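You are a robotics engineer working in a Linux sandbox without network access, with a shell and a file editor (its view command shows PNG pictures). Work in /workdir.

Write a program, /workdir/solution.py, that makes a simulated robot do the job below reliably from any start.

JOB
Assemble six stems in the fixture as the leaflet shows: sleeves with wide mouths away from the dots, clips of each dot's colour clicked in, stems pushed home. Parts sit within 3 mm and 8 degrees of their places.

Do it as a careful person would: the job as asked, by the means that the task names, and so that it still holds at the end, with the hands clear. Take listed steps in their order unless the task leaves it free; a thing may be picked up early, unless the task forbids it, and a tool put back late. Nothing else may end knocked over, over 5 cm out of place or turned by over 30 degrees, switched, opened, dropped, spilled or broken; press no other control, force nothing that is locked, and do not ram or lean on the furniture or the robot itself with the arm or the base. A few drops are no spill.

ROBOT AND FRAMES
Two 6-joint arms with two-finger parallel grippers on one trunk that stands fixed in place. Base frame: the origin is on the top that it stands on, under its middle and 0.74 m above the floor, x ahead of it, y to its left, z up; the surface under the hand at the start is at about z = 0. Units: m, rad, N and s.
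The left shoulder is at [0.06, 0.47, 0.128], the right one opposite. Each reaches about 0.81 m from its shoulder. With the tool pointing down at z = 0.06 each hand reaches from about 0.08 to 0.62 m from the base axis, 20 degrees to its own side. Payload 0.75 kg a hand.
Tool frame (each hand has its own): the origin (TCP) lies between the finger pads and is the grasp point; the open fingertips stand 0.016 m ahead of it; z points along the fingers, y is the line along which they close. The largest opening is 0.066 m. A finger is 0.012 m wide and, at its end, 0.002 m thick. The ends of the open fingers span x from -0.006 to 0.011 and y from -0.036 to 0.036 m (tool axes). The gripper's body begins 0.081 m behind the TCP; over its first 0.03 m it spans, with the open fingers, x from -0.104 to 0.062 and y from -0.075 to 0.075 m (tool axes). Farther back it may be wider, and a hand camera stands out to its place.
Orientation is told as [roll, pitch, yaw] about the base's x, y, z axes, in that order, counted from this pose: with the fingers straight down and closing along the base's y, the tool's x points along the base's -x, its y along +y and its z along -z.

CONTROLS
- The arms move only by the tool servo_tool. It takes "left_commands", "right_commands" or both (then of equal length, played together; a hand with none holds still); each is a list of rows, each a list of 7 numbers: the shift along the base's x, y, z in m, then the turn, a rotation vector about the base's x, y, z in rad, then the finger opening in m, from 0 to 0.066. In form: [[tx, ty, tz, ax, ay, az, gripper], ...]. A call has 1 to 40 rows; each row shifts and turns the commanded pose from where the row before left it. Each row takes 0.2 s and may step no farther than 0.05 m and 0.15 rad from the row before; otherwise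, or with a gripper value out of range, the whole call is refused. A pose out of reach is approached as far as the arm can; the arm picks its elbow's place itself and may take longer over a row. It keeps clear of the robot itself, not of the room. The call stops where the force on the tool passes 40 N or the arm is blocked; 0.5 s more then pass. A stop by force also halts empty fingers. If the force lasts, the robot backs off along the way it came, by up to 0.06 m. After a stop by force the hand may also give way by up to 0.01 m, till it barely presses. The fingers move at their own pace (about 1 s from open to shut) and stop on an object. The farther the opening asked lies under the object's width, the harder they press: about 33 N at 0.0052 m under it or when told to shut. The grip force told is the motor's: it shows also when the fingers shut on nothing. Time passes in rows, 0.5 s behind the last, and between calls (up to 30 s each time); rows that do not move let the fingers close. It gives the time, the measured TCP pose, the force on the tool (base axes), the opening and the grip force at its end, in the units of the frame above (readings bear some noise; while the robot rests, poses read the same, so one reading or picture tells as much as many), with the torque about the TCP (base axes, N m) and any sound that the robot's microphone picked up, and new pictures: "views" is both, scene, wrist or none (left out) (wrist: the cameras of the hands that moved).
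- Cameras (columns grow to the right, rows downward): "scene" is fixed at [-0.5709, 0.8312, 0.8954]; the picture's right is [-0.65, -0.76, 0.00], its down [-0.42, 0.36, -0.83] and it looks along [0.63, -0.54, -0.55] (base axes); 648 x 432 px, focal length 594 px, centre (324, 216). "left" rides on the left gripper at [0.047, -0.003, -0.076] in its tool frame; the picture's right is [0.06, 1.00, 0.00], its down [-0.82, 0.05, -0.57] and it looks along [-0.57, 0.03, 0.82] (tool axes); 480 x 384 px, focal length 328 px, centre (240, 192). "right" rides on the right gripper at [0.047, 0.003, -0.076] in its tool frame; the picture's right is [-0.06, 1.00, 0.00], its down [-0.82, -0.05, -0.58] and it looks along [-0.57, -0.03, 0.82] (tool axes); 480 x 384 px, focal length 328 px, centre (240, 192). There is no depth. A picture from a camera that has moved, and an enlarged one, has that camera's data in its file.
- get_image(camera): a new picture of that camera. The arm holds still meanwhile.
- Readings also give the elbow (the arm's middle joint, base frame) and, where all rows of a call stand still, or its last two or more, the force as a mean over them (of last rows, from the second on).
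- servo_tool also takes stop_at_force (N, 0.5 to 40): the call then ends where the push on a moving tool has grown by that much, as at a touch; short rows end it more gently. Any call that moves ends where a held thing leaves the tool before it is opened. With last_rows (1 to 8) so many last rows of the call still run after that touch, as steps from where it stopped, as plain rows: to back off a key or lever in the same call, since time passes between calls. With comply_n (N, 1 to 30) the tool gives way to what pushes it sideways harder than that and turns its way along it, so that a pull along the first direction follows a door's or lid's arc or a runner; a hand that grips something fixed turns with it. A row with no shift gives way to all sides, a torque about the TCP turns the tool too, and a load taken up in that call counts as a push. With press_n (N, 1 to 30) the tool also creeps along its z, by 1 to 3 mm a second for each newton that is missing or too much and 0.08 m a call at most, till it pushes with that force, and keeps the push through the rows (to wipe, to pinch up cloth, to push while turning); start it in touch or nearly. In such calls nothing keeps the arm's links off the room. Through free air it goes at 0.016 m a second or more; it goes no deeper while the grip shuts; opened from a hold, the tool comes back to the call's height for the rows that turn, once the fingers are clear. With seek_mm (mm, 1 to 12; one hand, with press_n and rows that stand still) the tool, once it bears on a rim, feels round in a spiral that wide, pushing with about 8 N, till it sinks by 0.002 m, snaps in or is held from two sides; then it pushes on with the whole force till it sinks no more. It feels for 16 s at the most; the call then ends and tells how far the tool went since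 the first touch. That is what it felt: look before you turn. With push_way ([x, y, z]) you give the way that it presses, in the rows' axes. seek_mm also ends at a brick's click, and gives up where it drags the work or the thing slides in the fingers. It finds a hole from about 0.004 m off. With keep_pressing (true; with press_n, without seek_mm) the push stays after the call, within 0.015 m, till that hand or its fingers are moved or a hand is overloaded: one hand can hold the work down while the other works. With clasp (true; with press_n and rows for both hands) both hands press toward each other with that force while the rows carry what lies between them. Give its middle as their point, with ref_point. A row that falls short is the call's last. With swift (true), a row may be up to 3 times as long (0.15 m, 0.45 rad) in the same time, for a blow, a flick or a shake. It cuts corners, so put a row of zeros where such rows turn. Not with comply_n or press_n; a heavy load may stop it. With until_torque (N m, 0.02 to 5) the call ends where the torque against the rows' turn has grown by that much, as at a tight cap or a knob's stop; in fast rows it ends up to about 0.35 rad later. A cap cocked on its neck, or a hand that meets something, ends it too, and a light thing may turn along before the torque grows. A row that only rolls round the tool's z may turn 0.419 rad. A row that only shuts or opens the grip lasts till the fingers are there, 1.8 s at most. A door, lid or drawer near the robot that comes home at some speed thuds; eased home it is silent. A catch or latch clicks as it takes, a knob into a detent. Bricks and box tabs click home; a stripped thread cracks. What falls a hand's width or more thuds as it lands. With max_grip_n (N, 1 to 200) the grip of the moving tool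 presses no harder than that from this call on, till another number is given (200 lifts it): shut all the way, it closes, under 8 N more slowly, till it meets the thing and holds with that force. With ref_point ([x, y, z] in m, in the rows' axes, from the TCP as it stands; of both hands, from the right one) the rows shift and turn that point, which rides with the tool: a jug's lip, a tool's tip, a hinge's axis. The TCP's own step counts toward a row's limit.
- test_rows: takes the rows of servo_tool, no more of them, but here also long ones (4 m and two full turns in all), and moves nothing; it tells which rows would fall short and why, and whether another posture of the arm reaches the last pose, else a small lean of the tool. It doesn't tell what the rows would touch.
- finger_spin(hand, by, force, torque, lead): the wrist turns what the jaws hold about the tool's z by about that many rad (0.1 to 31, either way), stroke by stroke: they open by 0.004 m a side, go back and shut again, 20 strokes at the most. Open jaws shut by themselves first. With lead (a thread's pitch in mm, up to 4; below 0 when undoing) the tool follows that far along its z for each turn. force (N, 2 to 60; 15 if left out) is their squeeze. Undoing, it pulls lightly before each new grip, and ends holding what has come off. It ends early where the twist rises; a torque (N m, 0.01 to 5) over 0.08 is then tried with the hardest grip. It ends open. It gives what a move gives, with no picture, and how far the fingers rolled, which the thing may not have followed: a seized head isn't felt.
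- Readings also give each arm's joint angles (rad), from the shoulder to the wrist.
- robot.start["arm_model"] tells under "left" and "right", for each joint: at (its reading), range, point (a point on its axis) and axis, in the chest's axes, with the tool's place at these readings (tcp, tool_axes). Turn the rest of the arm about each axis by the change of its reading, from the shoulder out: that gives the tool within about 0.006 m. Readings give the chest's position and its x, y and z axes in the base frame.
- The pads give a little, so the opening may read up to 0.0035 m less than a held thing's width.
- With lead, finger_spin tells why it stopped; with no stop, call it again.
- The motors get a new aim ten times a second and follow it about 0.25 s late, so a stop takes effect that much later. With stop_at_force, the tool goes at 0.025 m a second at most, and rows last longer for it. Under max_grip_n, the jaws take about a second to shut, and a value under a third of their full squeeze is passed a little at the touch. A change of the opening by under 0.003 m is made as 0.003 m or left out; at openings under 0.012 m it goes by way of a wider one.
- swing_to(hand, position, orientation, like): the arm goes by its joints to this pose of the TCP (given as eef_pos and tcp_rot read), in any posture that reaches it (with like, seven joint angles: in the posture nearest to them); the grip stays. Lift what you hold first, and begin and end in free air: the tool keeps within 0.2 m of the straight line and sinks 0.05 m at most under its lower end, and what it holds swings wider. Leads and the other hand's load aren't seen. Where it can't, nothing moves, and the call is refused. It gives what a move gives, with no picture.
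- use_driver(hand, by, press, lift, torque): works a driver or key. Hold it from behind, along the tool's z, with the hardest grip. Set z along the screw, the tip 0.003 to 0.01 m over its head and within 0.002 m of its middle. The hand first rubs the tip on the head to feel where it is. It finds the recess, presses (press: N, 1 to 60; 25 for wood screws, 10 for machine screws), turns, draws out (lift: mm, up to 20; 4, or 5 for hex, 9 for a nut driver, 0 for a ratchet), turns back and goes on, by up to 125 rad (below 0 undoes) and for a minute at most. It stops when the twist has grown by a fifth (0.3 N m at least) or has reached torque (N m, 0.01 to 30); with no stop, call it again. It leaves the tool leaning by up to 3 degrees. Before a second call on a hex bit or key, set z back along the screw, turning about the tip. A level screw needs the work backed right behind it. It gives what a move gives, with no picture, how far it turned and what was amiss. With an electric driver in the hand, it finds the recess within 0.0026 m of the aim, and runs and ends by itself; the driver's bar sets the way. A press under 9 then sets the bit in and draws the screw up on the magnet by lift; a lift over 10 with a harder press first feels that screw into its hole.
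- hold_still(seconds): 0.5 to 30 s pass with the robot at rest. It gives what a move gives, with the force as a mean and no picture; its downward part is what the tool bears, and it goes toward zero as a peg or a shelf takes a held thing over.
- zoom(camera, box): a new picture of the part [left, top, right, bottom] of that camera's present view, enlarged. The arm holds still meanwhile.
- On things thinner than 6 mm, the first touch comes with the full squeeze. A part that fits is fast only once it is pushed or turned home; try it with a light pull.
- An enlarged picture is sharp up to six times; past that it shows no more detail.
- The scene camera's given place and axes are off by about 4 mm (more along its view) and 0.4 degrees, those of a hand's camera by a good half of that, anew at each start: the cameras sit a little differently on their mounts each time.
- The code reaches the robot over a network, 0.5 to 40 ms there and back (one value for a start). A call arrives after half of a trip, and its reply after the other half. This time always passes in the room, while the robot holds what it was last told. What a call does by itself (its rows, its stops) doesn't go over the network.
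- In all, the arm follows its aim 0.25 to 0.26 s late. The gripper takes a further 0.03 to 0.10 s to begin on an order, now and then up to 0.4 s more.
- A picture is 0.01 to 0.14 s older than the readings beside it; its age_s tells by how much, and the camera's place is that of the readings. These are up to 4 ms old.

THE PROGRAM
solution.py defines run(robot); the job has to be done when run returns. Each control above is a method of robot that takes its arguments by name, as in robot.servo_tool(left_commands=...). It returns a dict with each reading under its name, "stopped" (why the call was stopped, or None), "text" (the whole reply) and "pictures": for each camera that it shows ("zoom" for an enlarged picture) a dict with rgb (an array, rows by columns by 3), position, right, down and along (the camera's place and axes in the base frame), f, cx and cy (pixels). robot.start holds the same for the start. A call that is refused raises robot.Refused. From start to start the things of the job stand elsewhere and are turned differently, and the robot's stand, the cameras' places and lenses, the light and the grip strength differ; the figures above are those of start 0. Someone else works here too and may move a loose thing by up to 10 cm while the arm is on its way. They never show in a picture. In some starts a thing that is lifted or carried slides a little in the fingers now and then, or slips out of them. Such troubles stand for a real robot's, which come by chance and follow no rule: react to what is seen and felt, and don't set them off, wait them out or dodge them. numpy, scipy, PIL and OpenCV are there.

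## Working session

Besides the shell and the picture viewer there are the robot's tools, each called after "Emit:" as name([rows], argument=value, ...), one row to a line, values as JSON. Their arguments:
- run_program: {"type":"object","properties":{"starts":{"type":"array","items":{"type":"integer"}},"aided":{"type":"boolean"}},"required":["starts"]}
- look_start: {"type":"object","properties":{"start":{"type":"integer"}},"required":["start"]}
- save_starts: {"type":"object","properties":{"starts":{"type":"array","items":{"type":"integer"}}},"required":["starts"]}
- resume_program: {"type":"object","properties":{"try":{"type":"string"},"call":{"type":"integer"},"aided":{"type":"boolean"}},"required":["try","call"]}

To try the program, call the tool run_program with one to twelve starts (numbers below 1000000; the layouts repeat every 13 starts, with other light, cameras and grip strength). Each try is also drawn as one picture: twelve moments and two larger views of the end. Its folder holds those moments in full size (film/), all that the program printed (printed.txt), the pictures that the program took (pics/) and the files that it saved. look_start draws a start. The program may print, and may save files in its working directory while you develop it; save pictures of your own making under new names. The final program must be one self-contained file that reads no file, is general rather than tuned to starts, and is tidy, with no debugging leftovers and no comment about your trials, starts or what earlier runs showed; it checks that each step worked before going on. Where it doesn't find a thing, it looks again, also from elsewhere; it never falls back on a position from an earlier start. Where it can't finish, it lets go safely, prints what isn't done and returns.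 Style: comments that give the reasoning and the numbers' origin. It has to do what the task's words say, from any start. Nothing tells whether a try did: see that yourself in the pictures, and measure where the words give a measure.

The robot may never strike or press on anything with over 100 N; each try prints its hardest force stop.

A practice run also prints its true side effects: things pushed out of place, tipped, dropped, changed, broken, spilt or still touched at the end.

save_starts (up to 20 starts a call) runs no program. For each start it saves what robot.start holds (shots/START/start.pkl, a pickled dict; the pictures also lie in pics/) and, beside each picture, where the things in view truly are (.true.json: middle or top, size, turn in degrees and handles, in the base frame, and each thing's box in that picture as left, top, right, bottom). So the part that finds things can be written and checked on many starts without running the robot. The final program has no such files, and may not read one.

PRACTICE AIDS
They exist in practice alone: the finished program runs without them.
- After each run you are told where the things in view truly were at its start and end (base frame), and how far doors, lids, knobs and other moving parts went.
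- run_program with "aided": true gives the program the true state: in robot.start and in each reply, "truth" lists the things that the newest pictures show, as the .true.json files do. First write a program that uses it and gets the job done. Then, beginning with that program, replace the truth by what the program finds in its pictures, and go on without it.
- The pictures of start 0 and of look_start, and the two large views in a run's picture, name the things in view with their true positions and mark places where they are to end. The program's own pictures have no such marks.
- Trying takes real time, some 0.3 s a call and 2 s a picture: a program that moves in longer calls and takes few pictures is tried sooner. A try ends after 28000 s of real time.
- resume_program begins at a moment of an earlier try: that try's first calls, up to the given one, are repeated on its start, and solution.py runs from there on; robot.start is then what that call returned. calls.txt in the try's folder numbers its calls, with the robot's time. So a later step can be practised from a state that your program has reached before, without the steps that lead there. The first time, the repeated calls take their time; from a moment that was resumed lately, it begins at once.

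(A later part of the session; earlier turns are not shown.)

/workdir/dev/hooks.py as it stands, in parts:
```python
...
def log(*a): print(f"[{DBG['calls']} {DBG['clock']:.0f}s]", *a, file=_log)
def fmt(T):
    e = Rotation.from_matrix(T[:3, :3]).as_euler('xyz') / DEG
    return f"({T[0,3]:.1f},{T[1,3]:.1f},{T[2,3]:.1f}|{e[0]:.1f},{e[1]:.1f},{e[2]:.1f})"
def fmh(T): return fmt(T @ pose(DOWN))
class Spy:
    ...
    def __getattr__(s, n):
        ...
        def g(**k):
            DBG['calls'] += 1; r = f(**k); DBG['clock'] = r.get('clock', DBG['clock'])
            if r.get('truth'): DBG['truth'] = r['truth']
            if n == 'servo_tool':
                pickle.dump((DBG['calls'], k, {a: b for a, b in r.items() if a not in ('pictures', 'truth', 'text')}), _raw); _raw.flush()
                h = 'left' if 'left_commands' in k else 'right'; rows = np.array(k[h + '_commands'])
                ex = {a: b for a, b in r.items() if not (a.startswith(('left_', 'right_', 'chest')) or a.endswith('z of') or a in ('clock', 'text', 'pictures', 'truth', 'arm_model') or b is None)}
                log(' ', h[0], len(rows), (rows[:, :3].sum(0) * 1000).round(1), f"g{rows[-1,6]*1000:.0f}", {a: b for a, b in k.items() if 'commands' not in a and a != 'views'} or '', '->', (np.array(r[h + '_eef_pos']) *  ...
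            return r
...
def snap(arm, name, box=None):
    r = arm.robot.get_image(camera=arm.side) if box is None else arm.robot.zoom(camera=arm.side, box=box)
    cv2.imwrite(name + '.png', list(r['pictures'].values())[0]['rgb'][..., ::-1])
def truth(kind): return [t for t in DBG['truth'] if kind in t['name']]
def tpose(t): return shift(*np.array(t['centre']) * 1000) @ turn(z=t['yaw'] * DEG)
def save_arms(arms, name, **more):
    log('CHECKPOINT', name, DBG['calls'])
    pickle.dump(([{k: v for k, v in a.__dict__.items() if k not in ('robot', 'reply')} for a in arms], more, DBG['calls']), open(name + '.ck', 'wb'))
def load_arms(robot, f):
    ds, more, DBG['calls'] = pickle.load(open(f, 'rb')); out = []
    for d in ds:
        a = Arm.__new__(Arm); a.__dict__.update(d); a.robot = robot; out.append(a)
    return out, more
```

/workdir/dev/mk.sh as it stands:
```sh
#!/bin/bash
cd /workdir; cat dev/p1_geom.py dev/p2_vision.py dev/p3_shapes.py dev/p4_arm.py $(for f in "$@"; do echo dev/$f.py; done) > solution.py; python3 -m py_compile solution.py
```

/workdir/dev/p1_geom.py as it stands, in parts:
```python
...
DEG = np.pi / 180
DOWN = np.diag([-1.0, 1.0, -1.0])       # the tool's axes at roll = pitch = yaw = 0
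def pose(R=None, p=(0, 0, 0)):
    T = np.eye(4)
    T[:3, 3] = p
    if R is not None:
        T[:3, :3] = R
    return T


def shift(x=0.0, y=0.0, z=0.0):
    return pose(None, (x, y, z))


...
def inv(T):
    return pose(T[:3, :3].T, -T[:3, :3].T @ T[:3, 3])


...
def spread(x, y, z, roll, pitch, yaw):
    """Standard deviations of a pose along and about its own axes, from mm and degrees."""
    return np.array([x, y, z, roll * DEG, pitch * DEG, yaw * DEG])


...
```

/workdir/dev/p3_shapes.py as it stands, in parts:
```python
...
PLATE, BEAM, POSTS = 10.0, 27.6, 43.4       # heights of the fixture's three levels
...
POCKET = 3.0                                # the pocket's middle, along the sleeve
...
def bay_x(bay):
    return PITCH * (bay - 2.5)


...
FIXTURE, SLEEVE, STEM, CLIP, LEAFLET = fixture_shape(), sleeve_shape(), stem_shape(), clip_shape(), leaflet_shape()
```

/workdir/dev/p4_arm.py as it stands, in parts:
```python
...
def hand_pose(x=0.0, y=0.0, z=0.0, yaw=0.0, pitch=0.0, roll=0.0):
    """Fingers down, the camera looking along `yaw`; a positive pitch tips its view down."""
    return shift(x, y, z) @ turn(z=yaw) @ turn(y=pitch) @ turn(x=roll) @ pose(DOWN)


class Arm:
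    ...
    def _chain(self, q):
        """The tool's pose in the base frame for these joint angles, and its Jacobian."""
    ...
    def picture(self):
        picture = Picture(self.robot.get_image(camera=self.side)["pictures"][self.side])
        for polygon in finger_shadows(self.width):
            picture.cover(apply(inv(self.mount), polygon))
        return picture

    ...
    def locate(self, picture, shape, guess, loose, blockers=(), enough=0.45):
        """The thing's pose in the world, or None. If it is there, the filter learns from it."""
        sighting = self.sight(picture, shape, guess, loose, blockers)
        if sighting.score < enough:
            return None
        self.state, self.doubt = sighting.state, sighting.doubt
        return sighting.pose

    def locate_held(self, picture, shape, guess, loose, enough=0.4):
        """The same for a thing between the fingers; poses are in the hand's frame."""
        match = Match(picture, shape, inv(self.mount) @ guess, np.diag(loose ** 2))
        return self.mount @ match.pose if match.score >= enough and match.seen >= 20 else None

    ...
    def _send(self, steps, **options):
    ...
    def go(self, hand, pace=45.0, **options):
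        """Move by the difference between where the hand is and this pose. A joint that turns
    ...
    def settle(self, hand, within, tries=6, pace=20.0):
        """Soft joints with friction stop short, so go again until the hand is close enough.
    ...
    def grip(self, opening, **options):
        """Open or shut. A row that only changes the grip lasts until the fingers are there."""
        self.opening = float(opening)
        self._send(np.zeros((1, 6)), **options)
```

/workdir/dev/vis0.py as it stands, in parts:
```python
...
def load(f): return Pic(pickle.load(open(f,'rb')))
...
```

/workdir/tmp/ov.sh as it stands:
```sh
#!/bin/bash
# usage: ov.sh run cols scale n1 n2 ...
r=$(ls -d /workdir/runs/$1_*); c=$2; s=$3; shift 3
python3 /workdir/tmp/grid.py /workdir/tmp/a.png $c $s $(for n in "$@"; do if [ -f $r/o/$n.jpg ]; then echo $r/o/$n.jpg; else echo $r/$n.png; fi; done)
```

View /workdir/tmp/a.png

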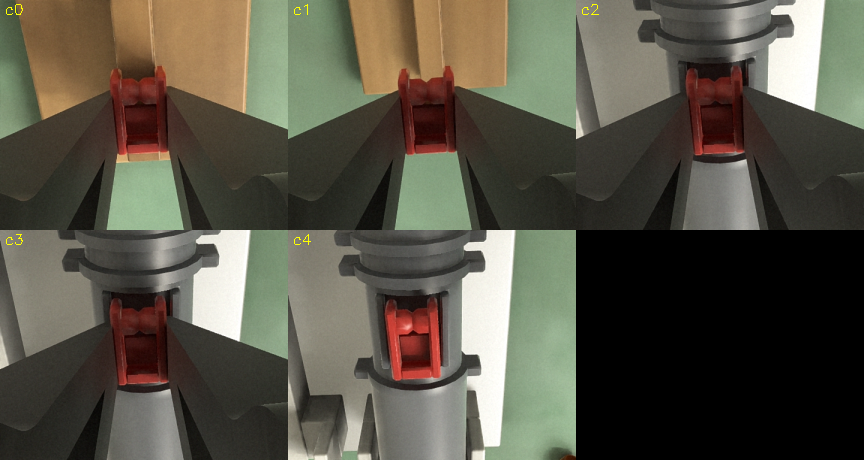

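```bash
cd /workdir && ls runs/003_start7 runs/003_start7/pics runs/004_start7/pics runs/005_start7/pics | head -120; ls tmp; cat runs/013_start7/calls.txt | tail -22; python3 - <<'E'
import pickle
st=pickle.load(open('runs/013_start7/start.pkl','rb'))
print(st.keys()); print(st['text'])
E
```

```text
runs/003_start7:
calls.txt
film
film.png
fixl.pkl
fixl.png
leaf.pkl
leaf.png
leaf0.pkl
leaf0.png
leaf1.pkl
leaf1.png
leaf2.pkl
leaf2.png
leaf3.pkl
leaf3.png
leaf4.pkl
leaf4.png
pics
printed.txt
rack.pkl
rack.png
rack2.pkl
rack2.png
rack3.pkl
rack3.png
sl.pkl
sl.png
sl2.pkl
sl2.png
solution.py
top.pkl
top.png

runs/003_start7/pics:
000_left.json
000_left.png
000_right.json
000_right.png
000_scene.json
000_scene.png
006_left.json
006_left.png
007_zoom.json
007_zoom.png
008_zoom.json
008_zoom.png
009_zoom.json
009_zoom.png
010_zoom.json
010_zoom.png
011_zoom.json
011_zoom.png
013_left.json
013_left.png
016_left.json
016_left.png
018_right.json
018_right.png
020_right.json
020_right.png
021_zoom.json
021_zoom.png
024_right.json
024_right.png
025_zoom.json
025_zoom.png

runs/004_start7/pics:
000_left.json
000_left.png
000_right.json
000_right.png
000_scene.json
000_scene.png
002_left.json
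002_left.png
003_zoom.json
003_zoom.png
004_zoom.json
004_zoom.png
005_zoom.json
005_zoom.png
006_zoom.json
006_zoom.png
007_zoom.json
007_zoom.png
008_zoom.json
008_zoom.png
010_left.json
010_left.png
011_zoom.json
011_zoom.png
012_zoom.json
012_zoom.png
013_zoom.json
013_zoom.png
014_zoom.json
014_zoom.png

runs/005_start7/pics:
000_left.json
000_left.png
000_right.json
000_right.png
000_scene.json
000_scene.png
004_right.json
004_right.png
005_zoom.json
005_zoom.png
006_zoom.json
006_zoom.png
008_right.json
008_right.png
009_zoom.json
009_zoom.png
010_zoom.json
010_zoom.png
012_right.json
a.png
b.png
cl.pkl
dots0.py
err.pkl
fix.pkl
grid.py
lay.py
leaf.png
leafa0.png
leafa1.png
leafa2.png
leafa3.png
leafa4.png
leafa5.png
leafb.png
leafb0.png
leafb1.png
leafb2.png
leafb3.png
lib0.py
m0.png
m12.png
m6.png
mont.py
o_fl0.png
o_fl1.png
o_fl2.png
o_fl3.png
o_fl4.png
o_fl5.png
o_fl6.png
o_fr0.png
o_fr1.png
o_fr2.png
o_fr3.png
o_fr4.png
o_fr5.png
o_fr6.png
ov.sh
sl.pkl
st.pkl
77 85.4 s servo_tool
78 86.1 s servo_tool
79 86.1 s get_image
80 86.2 s get_image
81 87.4 s servo_tool
82 88.5 s servo_tool
83 89.2 s servo_tool
84 90.1 s servo_tool
85 91.1 s servo_tool
86 91.1 s zoom
87 91.1 s get_image
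88 92.9 s servo_tool
89 94.6 s servo_tool
90 96.3 s servo_tool
91 98.0 s servo_tool
92 98.0 s zoom
93 98.1 s get_image
94 103.6 s servo_tool
95 104.6 s servo_tool
96 105.7 s servo_tool
97 105.7 s zoom
98 105.7 s get_image
dict_keys(['stopped', 'text', 'clock', 'left_eef_pos', 'left_tcp_rot', 'left_force', 'left_torque', 'left_gripper_width', 'left_grasp_force', 'left_joint angles', 'left_elbow', 'right_eef_pos', 'right_tcp_rot', 'right_force', 'right_torque', 'right_gripper_width', 'right_grasp_force', 'right_joint angles', 'right_elbow', 'chest position', 'chest axes', 'truth', 'arm_model'])
clock: 0.0
left_eef_pos: [0.3962, 0.4683, 0.2821]
left_tcp_rot: [0.002, 0.021, -0.002]
left_force: [0.0, -1.1, -0.2]
left_torque: [-0.02, 0.02, 0.05]
left_gripper_width: 0.0659
left_grasp_force: 0.0
left_joint angles: [0.005, -0.049, 0.0, 1.449, -0.002, 1.763, 0.003]
left_elbow: [0.1049, 0.47, 0.431]
right_eef_pos: [0.2672, -0.3865, 0.289]
right_tcp_rot: [-0.005, 0.015, 0.0]
right_force: [0.3, -0.5, 0.3]
right_torque: [0.01, 0.01, 0.02]
right_gripper_width: 0.0659
right_grasp_force: 0.0
right_joint angles: [0.38, -0.415, 0.0, 1.778, 0.002, 1.796, 0.38]
right_elbow: [-0.002, -0.4949, 0.427]
chest position: [0.0, 0.0001, 0.1278]
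chest axes: [[1.0, 0.0, 0.0], [0.0, 1.0, 0.0], [0.0, 0.0, 1.0]]
```

```bash
cd /workdir && python3 tmp/grid.py tmp/a.png 3 0.8 runs/004_start7/pics/003_zoom.png runs/004_start7/pics/004_zoom.png runs/004_start7/pics/005_zoom.png runs/004_start7/pics/006_zoom.png runs/004_start7/pics/007_zoom.png runs/004_start7/pics/008_zoom.png; cat tmp/grid.py; cat runs/013_start7/pics/097_zoom.json
```

```text
import sys,cv2,numpy as np,glob
# usage: grid.py out cols scale files...
out,cols,sc=sys.argv[1],int(sys.argv[2]),float(sys.argv[3])
L=[]
for f in sys.argv[4:]:
    im=cv2.imread(f); im=cv2.resize(im,(int(480*sc),int(480*sc*im.shape[0]/im.shape[1])),interpolation=cv2.INTER_CUBIC if sc*480>im.shape[1] else cv2.INTER_AREA)
    c=np.zeros((int(384*sc),int(480*sc),3),np.uint8); h=min(c.shape[0],im.shape[0]); c[:h]=im[:h]
    cv2.putText(c,f.split('/')[-1][:-4],(4,14),0,0.5,(0,255,255),1); L.append(c)
while len(L)%cols: L.append(np.zeros_like(L[0]))
cv2.imwrite(out,np.vstack([np.hstack(L[i:i+cols]) for i in range(0,len(L),cols)]))cat: runs/013_start7/pics/097_zoom.json: No such file or directory
```

View /workdir/tmp/a.png

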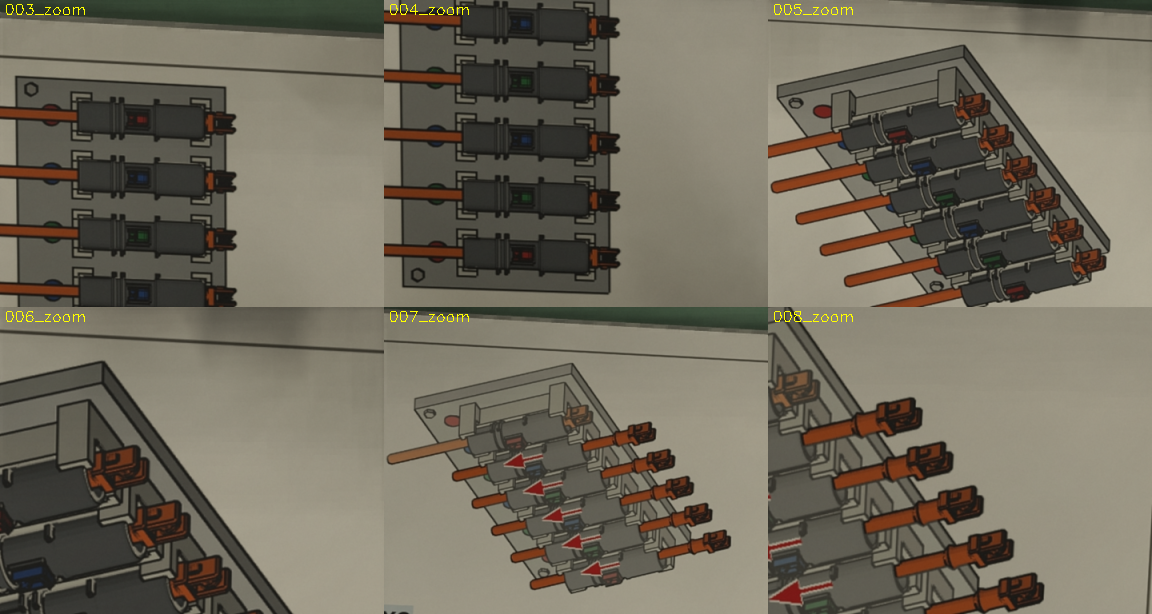

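```bash
cd /workdir && python3 tmp/grid.py tmp/a.png 3 1.0 runs/003_start7/leaf.png runs/003_start7/leaf0.png runs/003_start7/leaf1.png runs/003_start7/leaf2.png runs/003_start7/leaf3.png runs/003_start7/leaf4.png
```

```text
(no output)
```

View /workdir/tmp/a.png

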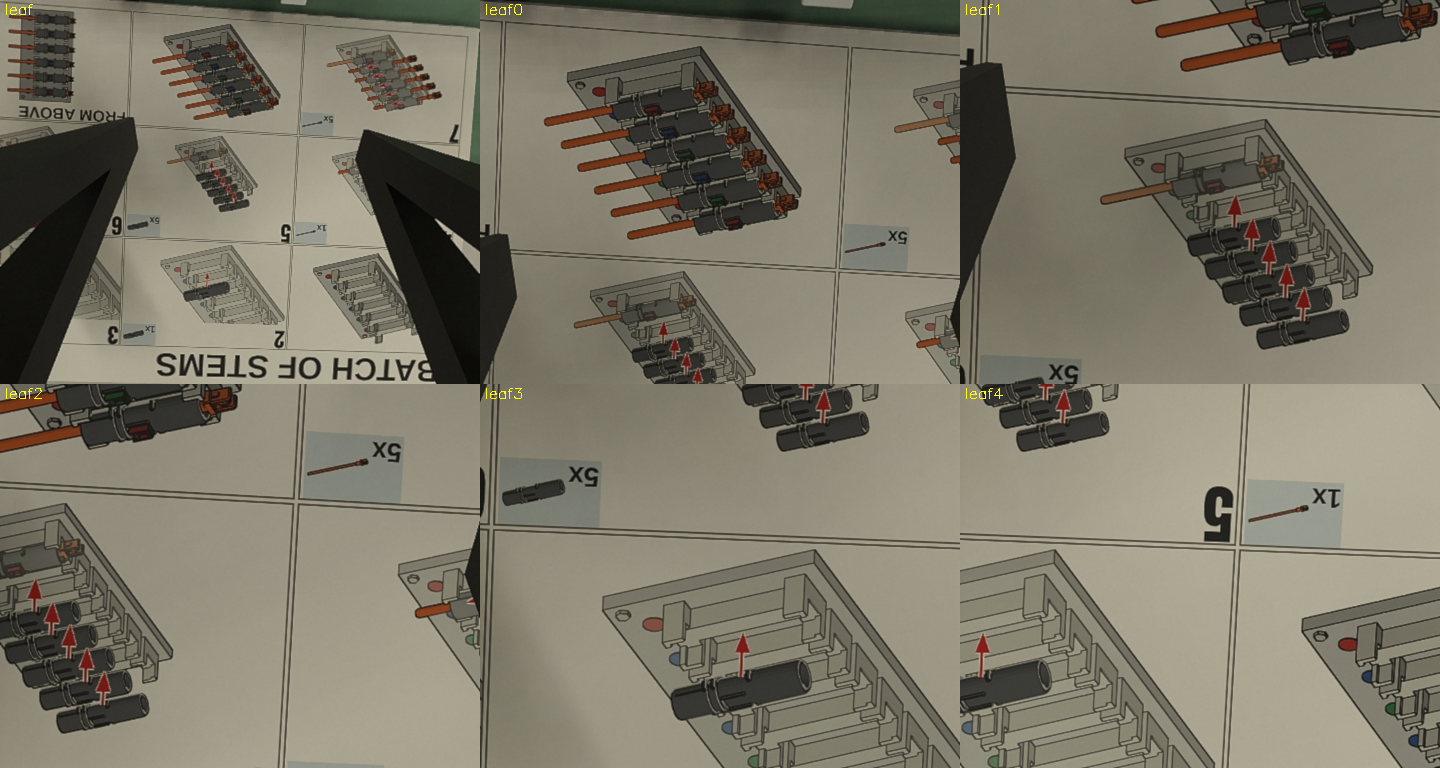

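```bash
cd /workdir && python3 - <<'E'
s=open('dev/hooks.py').read()
s=s.replace("""                log(' ', h[0], len(rows)""","""                more = [l for l in r['text'].split('\\n') if l and not l.startswith(('left_', 'right_', 'chest', 'clock', 'truth'))]
                if more: ex['text'] = more
                log(' ', h[0], len(rows)""")
open('dev/hooks.py','w').write(s)
E
cat > dev/x4.py <<'E'
def run(robot):
    robot = Spy(robot); (R, L), m = load_arms(robot, '/workdir/runs/013_start7/c.ck'); a = R; S, held = m['S'], m['held']
    for z in (17, 15, 13, 11):
        a.go(S @ shift(POCKET, 0, z) @ inv(held), 4); log('clip', fmt(inv(S) @ a.hand @ held))
    log(a.reply['text'])
    p = a.picture(); h2 = a.locate_held(p, CLIP, held, spread(1, .5, .7, 2, 3, 2)); log('held', fmt(pose(DOWN) @ h2)); log(truth('red'), truth('sleeve'))
    a.grip(24); a.go(shift(0, 0, 20) @ a.hand); snap(a, 'c0', [140, 60, 340, 220]); p = a.picture()
    S = a.locate(p, SLEEVE, S, spread(1, 1, .3, 1, .5, .5), [(FIXTURE, np.eye(4))]); C = a.locate(p, CLIP, S @ shift(POCKET, 0, 12.7), spread(1, 1, 2, 3, 3, 3)); log('clip', fmt(inv(S) @ C))
    a.grip(0); H = C @ hand_pose(0, 0, 8, np.pi); a.settle(H, (.7, 2)); snap(a, 'c1', [140, 60, 340, 220])
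    for f in (4, 8, 12, 16, 20, 25, 30):
        a._send(np.zeros((6, 6)), press_n=f); log('hand', fmh(inv(S) @ a.hand))
    snap(a, 'c2', [140, 60, 340, 220])
    a.go(shift(0, 0, 25) @ a.hand); a.grip(66); snap(a, 'c3', [140, 60, 340, 220]); p = a.picture()
    S = a.locate(p, SLEEVE, S, spread(1, 1, .3, 1, .5, .5), [(FIXTURE, np.eye(4))]); C = a.locate(p, CLIP, S @ shift(POCKET, 0, 12.7), spread(1, 1, 2, 3, 3, 3)); log('clip', fmt(inv(S) @ C)); log(truth('red'), truth('sleeve'))
    save_arms([R, L], 'd', S=S)
E
dev/mk.sh hooks x4
```

```text
(no output)
```

Emit:
resume_program(try="013_start7", call=80, aided=true)

```text
start 7: the program ran to its end; ended at 111 s after 28 calls; force stops 0; side effects: none; picture: runs/014_start7/film.png
truly, at the start (base frame, m): large grey sleeve middle [0.34, -0.191, 0.013], turned -87.0 degrees; thick orange stem middle [0.214, 0.333, 0.006], turned -96.0 degrees; large grey sleeve middle [0.303, -0.414, 0.013], turned 54.0 degrees; thick orange stem middle [0.147, 0.191, 0.006], turned -97.0 degrees; large grey sleeve middle [0.426, -0.428, 0.013], turned 1.0 degrees; thick orange stem middle [0.291, 0.358, 0.006], turned -86.0 degrees; large grey sleeve middle [-0.004, -0.236, 0.013], turned 74.0 degrees; thick orange stem middle [0.34, 0.399, 0.006], turned -94.0 degrees; large grey sleeve middle [0.432, -0.166, 0.013], turned -64.0 degrees; thick orange stem middle [0.385, 0.297, 0.006], turned -89.0 degrees; large grey sleeve middle [0.473, -0.281, 0.013], turned -168.0 degrees; thick orange stem middle [0.489, 0.413, 0.006], turned -91.0 degrees; red clip middle [0.211, -0.205, 0.02], turned -96.0 degrees; blue clip middle [0.203, -0.281, 0.02], turned -96.0 degrees; green clip middle [0.194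, -0.357, 0.02], turned -96.0 degrees; blue clip middle [0.198, -0.319, 0.02], turned -96.0 degrees
truly, at the end (base frame, m): large grey sleeve middle [0.193, 0.002, 0.044], turned -90.0 degrees; thick orange stem middle [0.214, 0.333, 0.006], turned -96.0 degrees; thick orange stem middle [0.147, 0.191, 0.006], turned -97.0 degrees; large grey sleeve middle [0.426, -0.428, 0.013], turned 1.0 degrees; thick orange stem middle [0.291, 0.358, 0.006], turned -86.0 degrees; large grey sleeve middle [-0.004, -0.236, 0.013], turned 74.0 degrees; thick orange stem middle [0.34, 0.399, 0.006], turned -94.0 degrees; large grey sleeve middle [0.432, -0.166, 0.013], turned -64.0 degrees; thick orange stem middle [0.385, 0.297, 0.006], turned -89.0 degrees; large grey sleeve middle [0.473, -0.281, 0.013], turned -168.0 degrees; thick orange stem middle [0.489, 0.413, 0.006], turned -91.0 degrees; red clip middle [0.196, -0.001, 0.056], turned -90.0 degrees; blue clip middle [0.203, -0.281, 0.02], turned -96.0 degrees; green clip middle [0.194, -0.357, 0.02], turned -96.0 degrees; blue clip middle [0.198, -0.319, 0.02], turned -96.0 degrees; green clip middle [0.19, -0.394, 0.02], turned -96.0 degrees
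```

```bash
cd /workdir && cat runs/014_start7/log.txt | cut -c1-900; tmp/ov.sh 014 4 0.7 c0 c1 c2 c3
```

```text
[81 87s]   r 2 [ 0.1 -1.6 -6.4] g0  -> [192.    4.   77.3] F [0.0, -0.8, 2.4] w10.3 {'text': ["right joints allow a turn about the tool's z of: [3.316, -2.793]"]}
[81 87s] clip (0.9,-0.1,18.5|-0.1,0.3,-0.2)
[82 88s]   r 2 [ 0.  -2.1 -3.6] g0  -> [192.1   2.3  73.1] F [1.6, 2.3, 1.8] w10.3 {'text': ["right joints allow a turn about the tool's z of: [3.316, -2.793]"]}
[82 88s] clip (2.6,0.1,14.4|-0.0,0.0,-0.2)
[83 89s]   r 2 [-0.1 -0.4 -1.4] g0  -> [192.6   1.9  71.6] F [1.3, 5.4, 4.9] w10.3 {'text': ["right joints allow a turn about the tool's z of: [3.316, -2.793]"]}
[83 89s] clip (3.0,0.6,12.9|0.2,0.0,-0.0)
[84 90s]   r 2 [-0.6 -0.1 -3. ] g0  -> [192.7   1.9  71.4] F [2.1, 3.2, 6.2] w10.3 {'text': ["right joints allow a turn about the tool's z of: [3.316, -2.793]"]}
[84 90s] clip (3.0,0.7,12.7|0.2,0.0,0.0)
[84 90s] clock: 90.1
left_eef_pos: [0.3176, 0.3285, 0.2348]
left_tcp_rot: [-0.08, 0.059, -0.016]
left_force: [0.6, -0.2, 0.5]
left_torque: [-0.01, -0.02, 0.02]
left_gripper_width: 0.0659
left_grasp_force: 0.0
left_joint angles: [0.436, -0.204, 0.0, 1.775, 0.098, 1.592, 0.422]
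left_elbow: [0.0581, 0.4711, 0.4341]
right_eef_pos: [0.1927, 0.0019, 0.0714]
right_tcp_rot: [0.052, -0.063, 1.513]
right_force: [2.1, 3.2, 6.2]
right_torque: [-0.17, -0.09, -0.04]
right_gripper_width: 0.0103
right_grasp_force: 24.0
right_joint angles: [1.271, 0.497, 0.0, 1.389, 0.07, 1.208, -0.269]
right_elbow: [0.1177, -0.283, 0.363]
right joints allow a turn about the tool's z of: [3.316, -2.793]
chest position: [0.0, 0.0001, 0.1278]
chest axes: [[1.0, 0.0, 0.0], [0.0, 1.0, 0.0], [0.0, 0.0, 1.0]]
[85 90s]    match clip pic85 score 0.66 n 45 d [ 0.2 -0.   1.4 -1.1  0.6 -3.1] 0.03s
[85 90s] held (-0.0,-0.3,1.8|0.1,-2.2,175.6)
[85 90s] [{'name': 'red clip', 'centre': [0.196, -0.002, 0.057], 'size': [0.017, 0.011, 0.008], 'yaw': -89.0, 'tilt': 2, 'foot_top_z': [0.053, 0.062]}] [{'name': 'large grey sleeve', 'centre': [0.195, 0.002, 0.043], 'size': [0.102, 0.034, 0.025], 'yaw': -90.0, 'tilt': 0, 'foot_top_z': [0.03, 0.055]}, {'name': 'large grey sleeve', 'centre': [0.303, -0.414, 0.013], 'size': [0.102, 0.034, 0.025], 'yaw': 54.0, 'tilt': 0, 'foot_top_z': [0.0, 0.025]}, {'name': 'large grey sleeve', 'centre': [0.426, -0.428, 0.013], 'size': [0.102, 0.034, 0.025], 'yaw': 1.0, 'tilt': 0, 'foot_top_z': [0.0, 0.025]}, {'name': 'large grey sleeve', 'centre': [-0.004, -0.236, 0.013], 'size': [0.102, 0.034, 0.025], 'yaw': 74.0, 'tilt': 0, 'foot_top_z': [0.0, 0.025]}, {'name': 'large grey sleeve', 'centre': [0.432, -0.166, 0.013], 'size': [0.102, 0.034, 0.025], 'yaw': -64.0, 'tilt': 0, 'foot_top_z': [0.0, 0.025]}, {'nam
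[86 91s]   r 1 [0. 0. 0.] g24  -> [191.9   2.   69.8] F [0.4, 0.9, 3.2] w24.1 {'text': ["right joints allow a turn about the tool's z of: [3.316, -2.793]"]}
[87 92s]   r 2 [ 0.5  2.5 33. ] g24  -> [189.8  -0.6  85. ] F [-0.1, 0.3, -4.4] w24.1 {'text': ["right joints allow a turn about the tool's z of: [3.316, -2.793]"]}
[89 92s]    match sleeve pic89 score 0.76 n 243 d [ 1.  -0.   0.4  0.9  0.  -0.3] 0.07s
[89 92s]    match clip pic89 score 0.77 n 85 d [-0.3 -0.1  0.4 -2.4 -1.  -0.6] 0.02s
[89 92s] clip (2.8,-0.1,13.1|-2.4,-1.0,-0.6)
[90 93s]   r 1 [0. 0. 0.] g0  -> [190.4   0.3  86.1] F [1.4, 2.0, -2.6] w0.0 {'text': ["right joints allow a turn about the tool's z of: [3.316, -2.793]"]}
[91 94s]   r 2 [  1.8   1.2 -17.2] g0  -> [192.3   1.8  80.4] F [-1.7, -9.5, -1.9] w0.0 {'text': ["right joints allow a turn about the tool's z of: [3.142, -2.793]"]}
[92 95s]   r 1 [-0.4  0.9  0. ] g0  -> [192.6   2.4  80.7] F [-3.2, -9.8, -0.9] w0.0 {'text': ["right joints allow a turn about the tool's z of: [3.142, -2.793]"]}
[93 96s]   r 1 [-0.7  0.3  0. ] g0  -> [192.5   2.3  81.1] F [-2.0, -8.8, -0.4] w0.0 {'text': ["right joints allow a turn about the tool's z of: [3.142, -2.793]"]}
[94 96s]   r 1 [-0.6  0.4  0. ] g0  -> [191.9   4.   80.9] F [0.0, -3.5, 0.2] w0.0 {'text': ["right joints allow a turn about the tool's z of: [3.142, -2.793]"]}
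[95 97s]   r 1 [ 0.1 -1.4 -0. ] g0  -> [191.5   2.9  81. ] F [-0.3, -5.3, -0.2] w0.0 {'text': ["right joints allow a turn about the tool's z of: [3.142, -2.793]"]}
[97 99s]   r 6 [0. 0. 0.] g0 {'press_n': 4} -> [192.8   6.7  75.6] F [1.7, 4.6, 12.6] w0.0 {'text': ["right joints allow a turn about the tool's z of: [3.142, -2.793]"]}
[97 99s] hand (-1.7,0.9,16.3|2.5,0.0,179.4)
[98 100s]   r 6 [0. 0. 0.] g0 {'press_n': 8} -> [192.7   6.9  75.8] F [1.1, 3.9, 9.5] w0.0 {'text': ["right joints allow a turn about the tool's z of: [3.142, -2.793]"]}
[98 100s] hand (-1.9,0.8,16.5|2.4,0.0,179.4)
[99 102s]   r 6 [0. 0. 0.] g0 {'press_n': 12} -> [192.9   7.6  75.4] F [2.1, 3.0, 14.1] w0.0 {'text': ["right joints allow a turn about the tool's z of: [3.142, -2.793]"]}
[99 102s] hand (-2.7,1.0,16.1|2.4,-0.3,179.4)
[100 104s]   r 6 [0. 0. 0.] g0 {'press_n': 16} -> [192.7   6.9  74.7] F [0.0, -1.9, 17.4] w0.0 {'heard': 'snap', 'text': ["right joints allow a turn about the tool's z of: [3.142, -2.793]", 'heard: snap']}
[100 104s] hand (-2.1,0.8,15.4|2.3,-0.5,179.3)
[101 106s]   r 6 [0. 0. 0.] g0 {'press_n': 20} -> [192.7   6.9  74.7] F [0.5, -2.0, 21.2] w0.0 {'text': ["right joints allow a turn about the tool's z of: [3.142, -2.793]"]}
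[101 106s] hand (-2.2,0.8,15.3|2.2,-0.9,179.4)
[102 107s]   r 6 [0. 0. 0.] g0 {'press_n': 25} -> [192.8   6.9  74.6] F [0.3, -4.6, 26.8] w0.0 {'text': ["right joints allow a turn about the tool's z of: [3.142, -2.793]"]}
[102 107s] hand (-2.2,0.9,15.2|2.2,-1.0,179.4)
[103 109s]   r 6 [0. 0. 0.] g0 {'press_n': 30} -> [192.9   7.   74.6] F [-0.7, -7.1, 32.5] w0.0 {'text': ["right joints allow a turn about the tool's z of: [3.142, -2.793]"]}
[103 109s] hand (-2.3,1.0,15.2|2.0,-1.2,179.4)
[105 110s]   r 2 [-0.1  0.4 26.8] g0  -> [191.9   5.9  74.8] F [-0.9, -6.1, 3.2] w0.0 {'text': ["right joints allow a turn about the tool's z of: [3.142, -2.793]"]}
[106 111s]   r 1 [0. 0. 0.] g66  -> [186.9   6.6  72.9] F [-2.0, -2.1, 1.6] w65.7 {'text': ["right joints allow a turn about the tool's z of: [3.142, -2.793]"]}
[108 111s]    match sleeve pic108 score 0.56 n 258 d [-1.2 -2.2  0.6  0.5  0.3 -0.3] 0.07s
[108 111s]    match clip pic108 score 0.68 n 85 d [ 0.4  2.2  0.6 -0.9  3.  -0.1] 0.02s
[108 111s] clip (3.4,1.7,13.3|-0.8,3.0,-0.2)
[108 111s] [{'name': 'red clip', 'centre': [0.196, -0.001, 0.056], 'size': [0.017, 0.011, 0.008], 'yaw': -90.0, 'tilt': 15, 'foot_top_z': [0.051, 0.061]}] [{'name': 'large grey sleeve', 'centre': [0.193, 0.002, 0.044], 'size': [0.102, 0.034, 0.025], 'yaw': -90.0, 'tilt': 15, 'foot_top_z': [0.028, 0.061]}, {'name': 'large grey sleeve', 'centre': [0.303, -0.414, 0.013], 'size': [0.102, 0.034, 0.025], 'yaw': 54.0, 'tilt': 0, 'foot_top_z': [0.0, 0.025]}, {'name': 'large grey sleeve', 'centre': [0.426, -0.428, 0.013], 'size': [0.102, 0.034, 0.025], 'yaw': 1.0, 'tilt': 0, 'foot_top_z': [0.0, 0.025]}, {'name': 'large grey sleeve', 'centre': [-0.004, -0.236, 0.013], 'size': [0.102, 0.034, 0.025], 'yaw': 74.0, 'tilt': 0, 'foot_top_z': [0.0, 0.025]}, {'name': 'large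 grey sleeve', 'centre': [0.432, -0.166, 0.013], 'size': [0.102, 0.034, 0.025], 'yaw': -64.0, 'tilt': 0, 'foot_top_z': [0.0, 0.025]}, 
[108 111s] CHECKPOINT d 108
```

View /workdir/tmp/a.png

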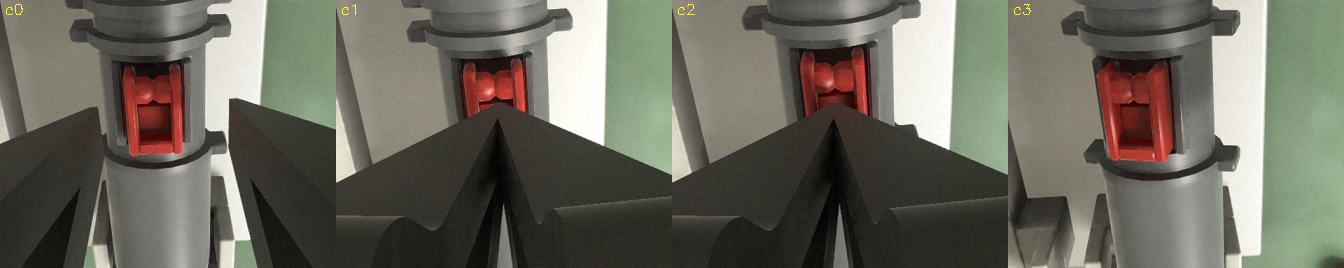

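```bash
cd /workdir && python3 - <<'E'
s=open('dev/hooks.py').read()
s=s.replace("""                more = [l for l in r['text'].split('\\n') if l and not l.startswith(('left_', 'right_', 'chest', 'clock', 'truth'))]""","""                more = [l for l in r['text'].split('\\n') if l and not l.startswith(('left', 'right', 'chest', 'clock', 'truth', 'heard'))]""")
s=s.replace("def tpose(t)","def brief(kind): return [(t['centre'], t['yaw'], t['tilt']) for t in truth(kind) if t['centre'][2] > 0.028]\ndef tpose(t)")
open('dev/hooks.py','w').write(s)
E
cat > dev/x5.py <<'E'
def run(robot):
    robot = Spy(robot); (R, L), m = load_arms(robot, '/workdir/runs/013_start7/c.ck'); a = R
    R.go(shift(0, -20, 60) @ R.hand); R.go(shift(0, -250, 60) @ R.hand)
    a = L; a.grip(26)
    for bay, yaw in ((4, -90),):
        H = hand_pose(bay_x(bay), 15, BEAM - 10, yaw * DEG)
        a.go(shift(0, 50, 80) @ H); a.locate(a.picture(), FIXTURE, np.eye(4), np.zeros(6)); a.go(shift(0, 0, 35) @ H); a.settle(shift(0, 0, 25) @ H, (1, 3)); a.settle(H, (1.5, 2)); a.grip(0)
        log('gripped', fmh(a.hand))
        J = a._chain(a.q)[1]
        for j, amp in enumerate((.03, .05, .05, .05, .05, .05)):
            for k in (.5, .5, -.5, -.5, -.5, -.5, .5, .5):
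                a._send([J[:, j] * amp * k * .5, J[:, j] * amp * k * .5, np.zeros(6), np.zeros(6)])
        a.grip(26); a.go(shift(0, 0, 50) @ a.hand)
    H = hand_pose(0, 250, 150, -90 * DEG); a.go(H)
    log(robot.test_rows(left_commands=[[0.1, 0, 0, 0, 0, 0, .03], [0.5, 0, 0, 0, 0, 0, .03], [-.6, -.5, 0, 0, 0, 0, .03]]))
    log(robot.test_rows(left_commands=[[0.1, 0, 0, 0, 0, 0, .03]]))
E
dev/mk.sh hooks x5
```

```text
(no output)
```

Emit:
resume_program(try="013_start7", call=80, aided=true)

```text
start 7: the program ran to its end; ended at 171 s after 67 calls; force stops 0; side effects: sb clip0 is still touched; picture: runs/015_start7/film.png
truly, at the start (base frame, m): large grey sleeve middle [0.34, -0.191, 0.013], turned -87.0 degrees; thick orange stem middle [0.214, 0.333, 0.006], turned -96.0 degrees; large grey sleeve middle [0.303, -0.414, 0.013], turned 54.0 degrees; thick orange stem middle [0.147, 0.191, 0.006], turned -97.0 degrees; large grey sleeve middle [0.426, -0.428, 0.013], turned 1.0 degrees; thick orange stem middle [0.291, 0.358, 0.006], turned -86.0 degrees; large grey sleeve middle [-0.004, -0.236, 0.013], turned 74.0 degrees; thick orange stem middle [0.34, 0.399, 0.006], turned -94.0 degrees; large grey sleeve middle [0.432, -0.166, 0.013], turned -64.0 degrees; thick orange stem middle [0.385, 0.297, 0.006], turned -89.0 degrees; large grey sleeve middle [0.473, -0.281, 0.013], turned -168.0 degrees; thick orange stem middle [0.489, 0.413, 0.006], turned -91.0 degrees; red clip middle [0.211, -0.205, 0.02], turned -96.0 degrees; blue clip middle [0.203, -0.281, 0.02], turned -96.0 degrees; green clip middle [0.194, -0.357, 0.02], turned -96.0 degrees; blue clip middle [0.198, -0.319, 0.02], turned -96.0 degrees
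truly, at the end (base frame, m): large grey sleeve middle [0.195, 0.002, 0.043], turned -90.0 degrees; thick orange stem middle [0.214, 0.333, 0.006], turned -96.0 degrees; large grey sleeve middle [0.303, -0.414, 0.013], turned 54.0 degrees; thick orange stem middle [0.147, 0.191, 0.006], turned -97.0 degrees; large grey sleeve middle [0.426, -0.428, 0.013], turned 1.0 degrees; thick orange stem middle [0.291, 0.358, 0.006], turned -86.0 degrees; large grey sleeve middle [-0.004, -0.236, 0.013], turned 74.0 degrees; thick orange stem middle [0.34, 0.399, 0.006], turned -94.0 degrees; large grey sleeve middle [0.432, -0.166, 0.013], turned -64.0 degrees; thick orange stem middle [0.385, 0.297, 0.006], turned -89.0 degrees; large grey sleeve middle [0.473, -0.281, 0.013], turned -168.0 degrees; thick orange stem middle [0.489, 0.413, 0.006], turned -91.0 degrees; red clip middle [0.196, -0.269, 0.195], turned -89.0 degrees; blue clip middle [0.203, -0.281, 0.02], turned -96.0 degrees; green clip middle [0.194, -0.357, 0.02], turned -96.0 degrees; blue clip middle [0.198, -0.319, 0.02], turned -96.0 degrees
```

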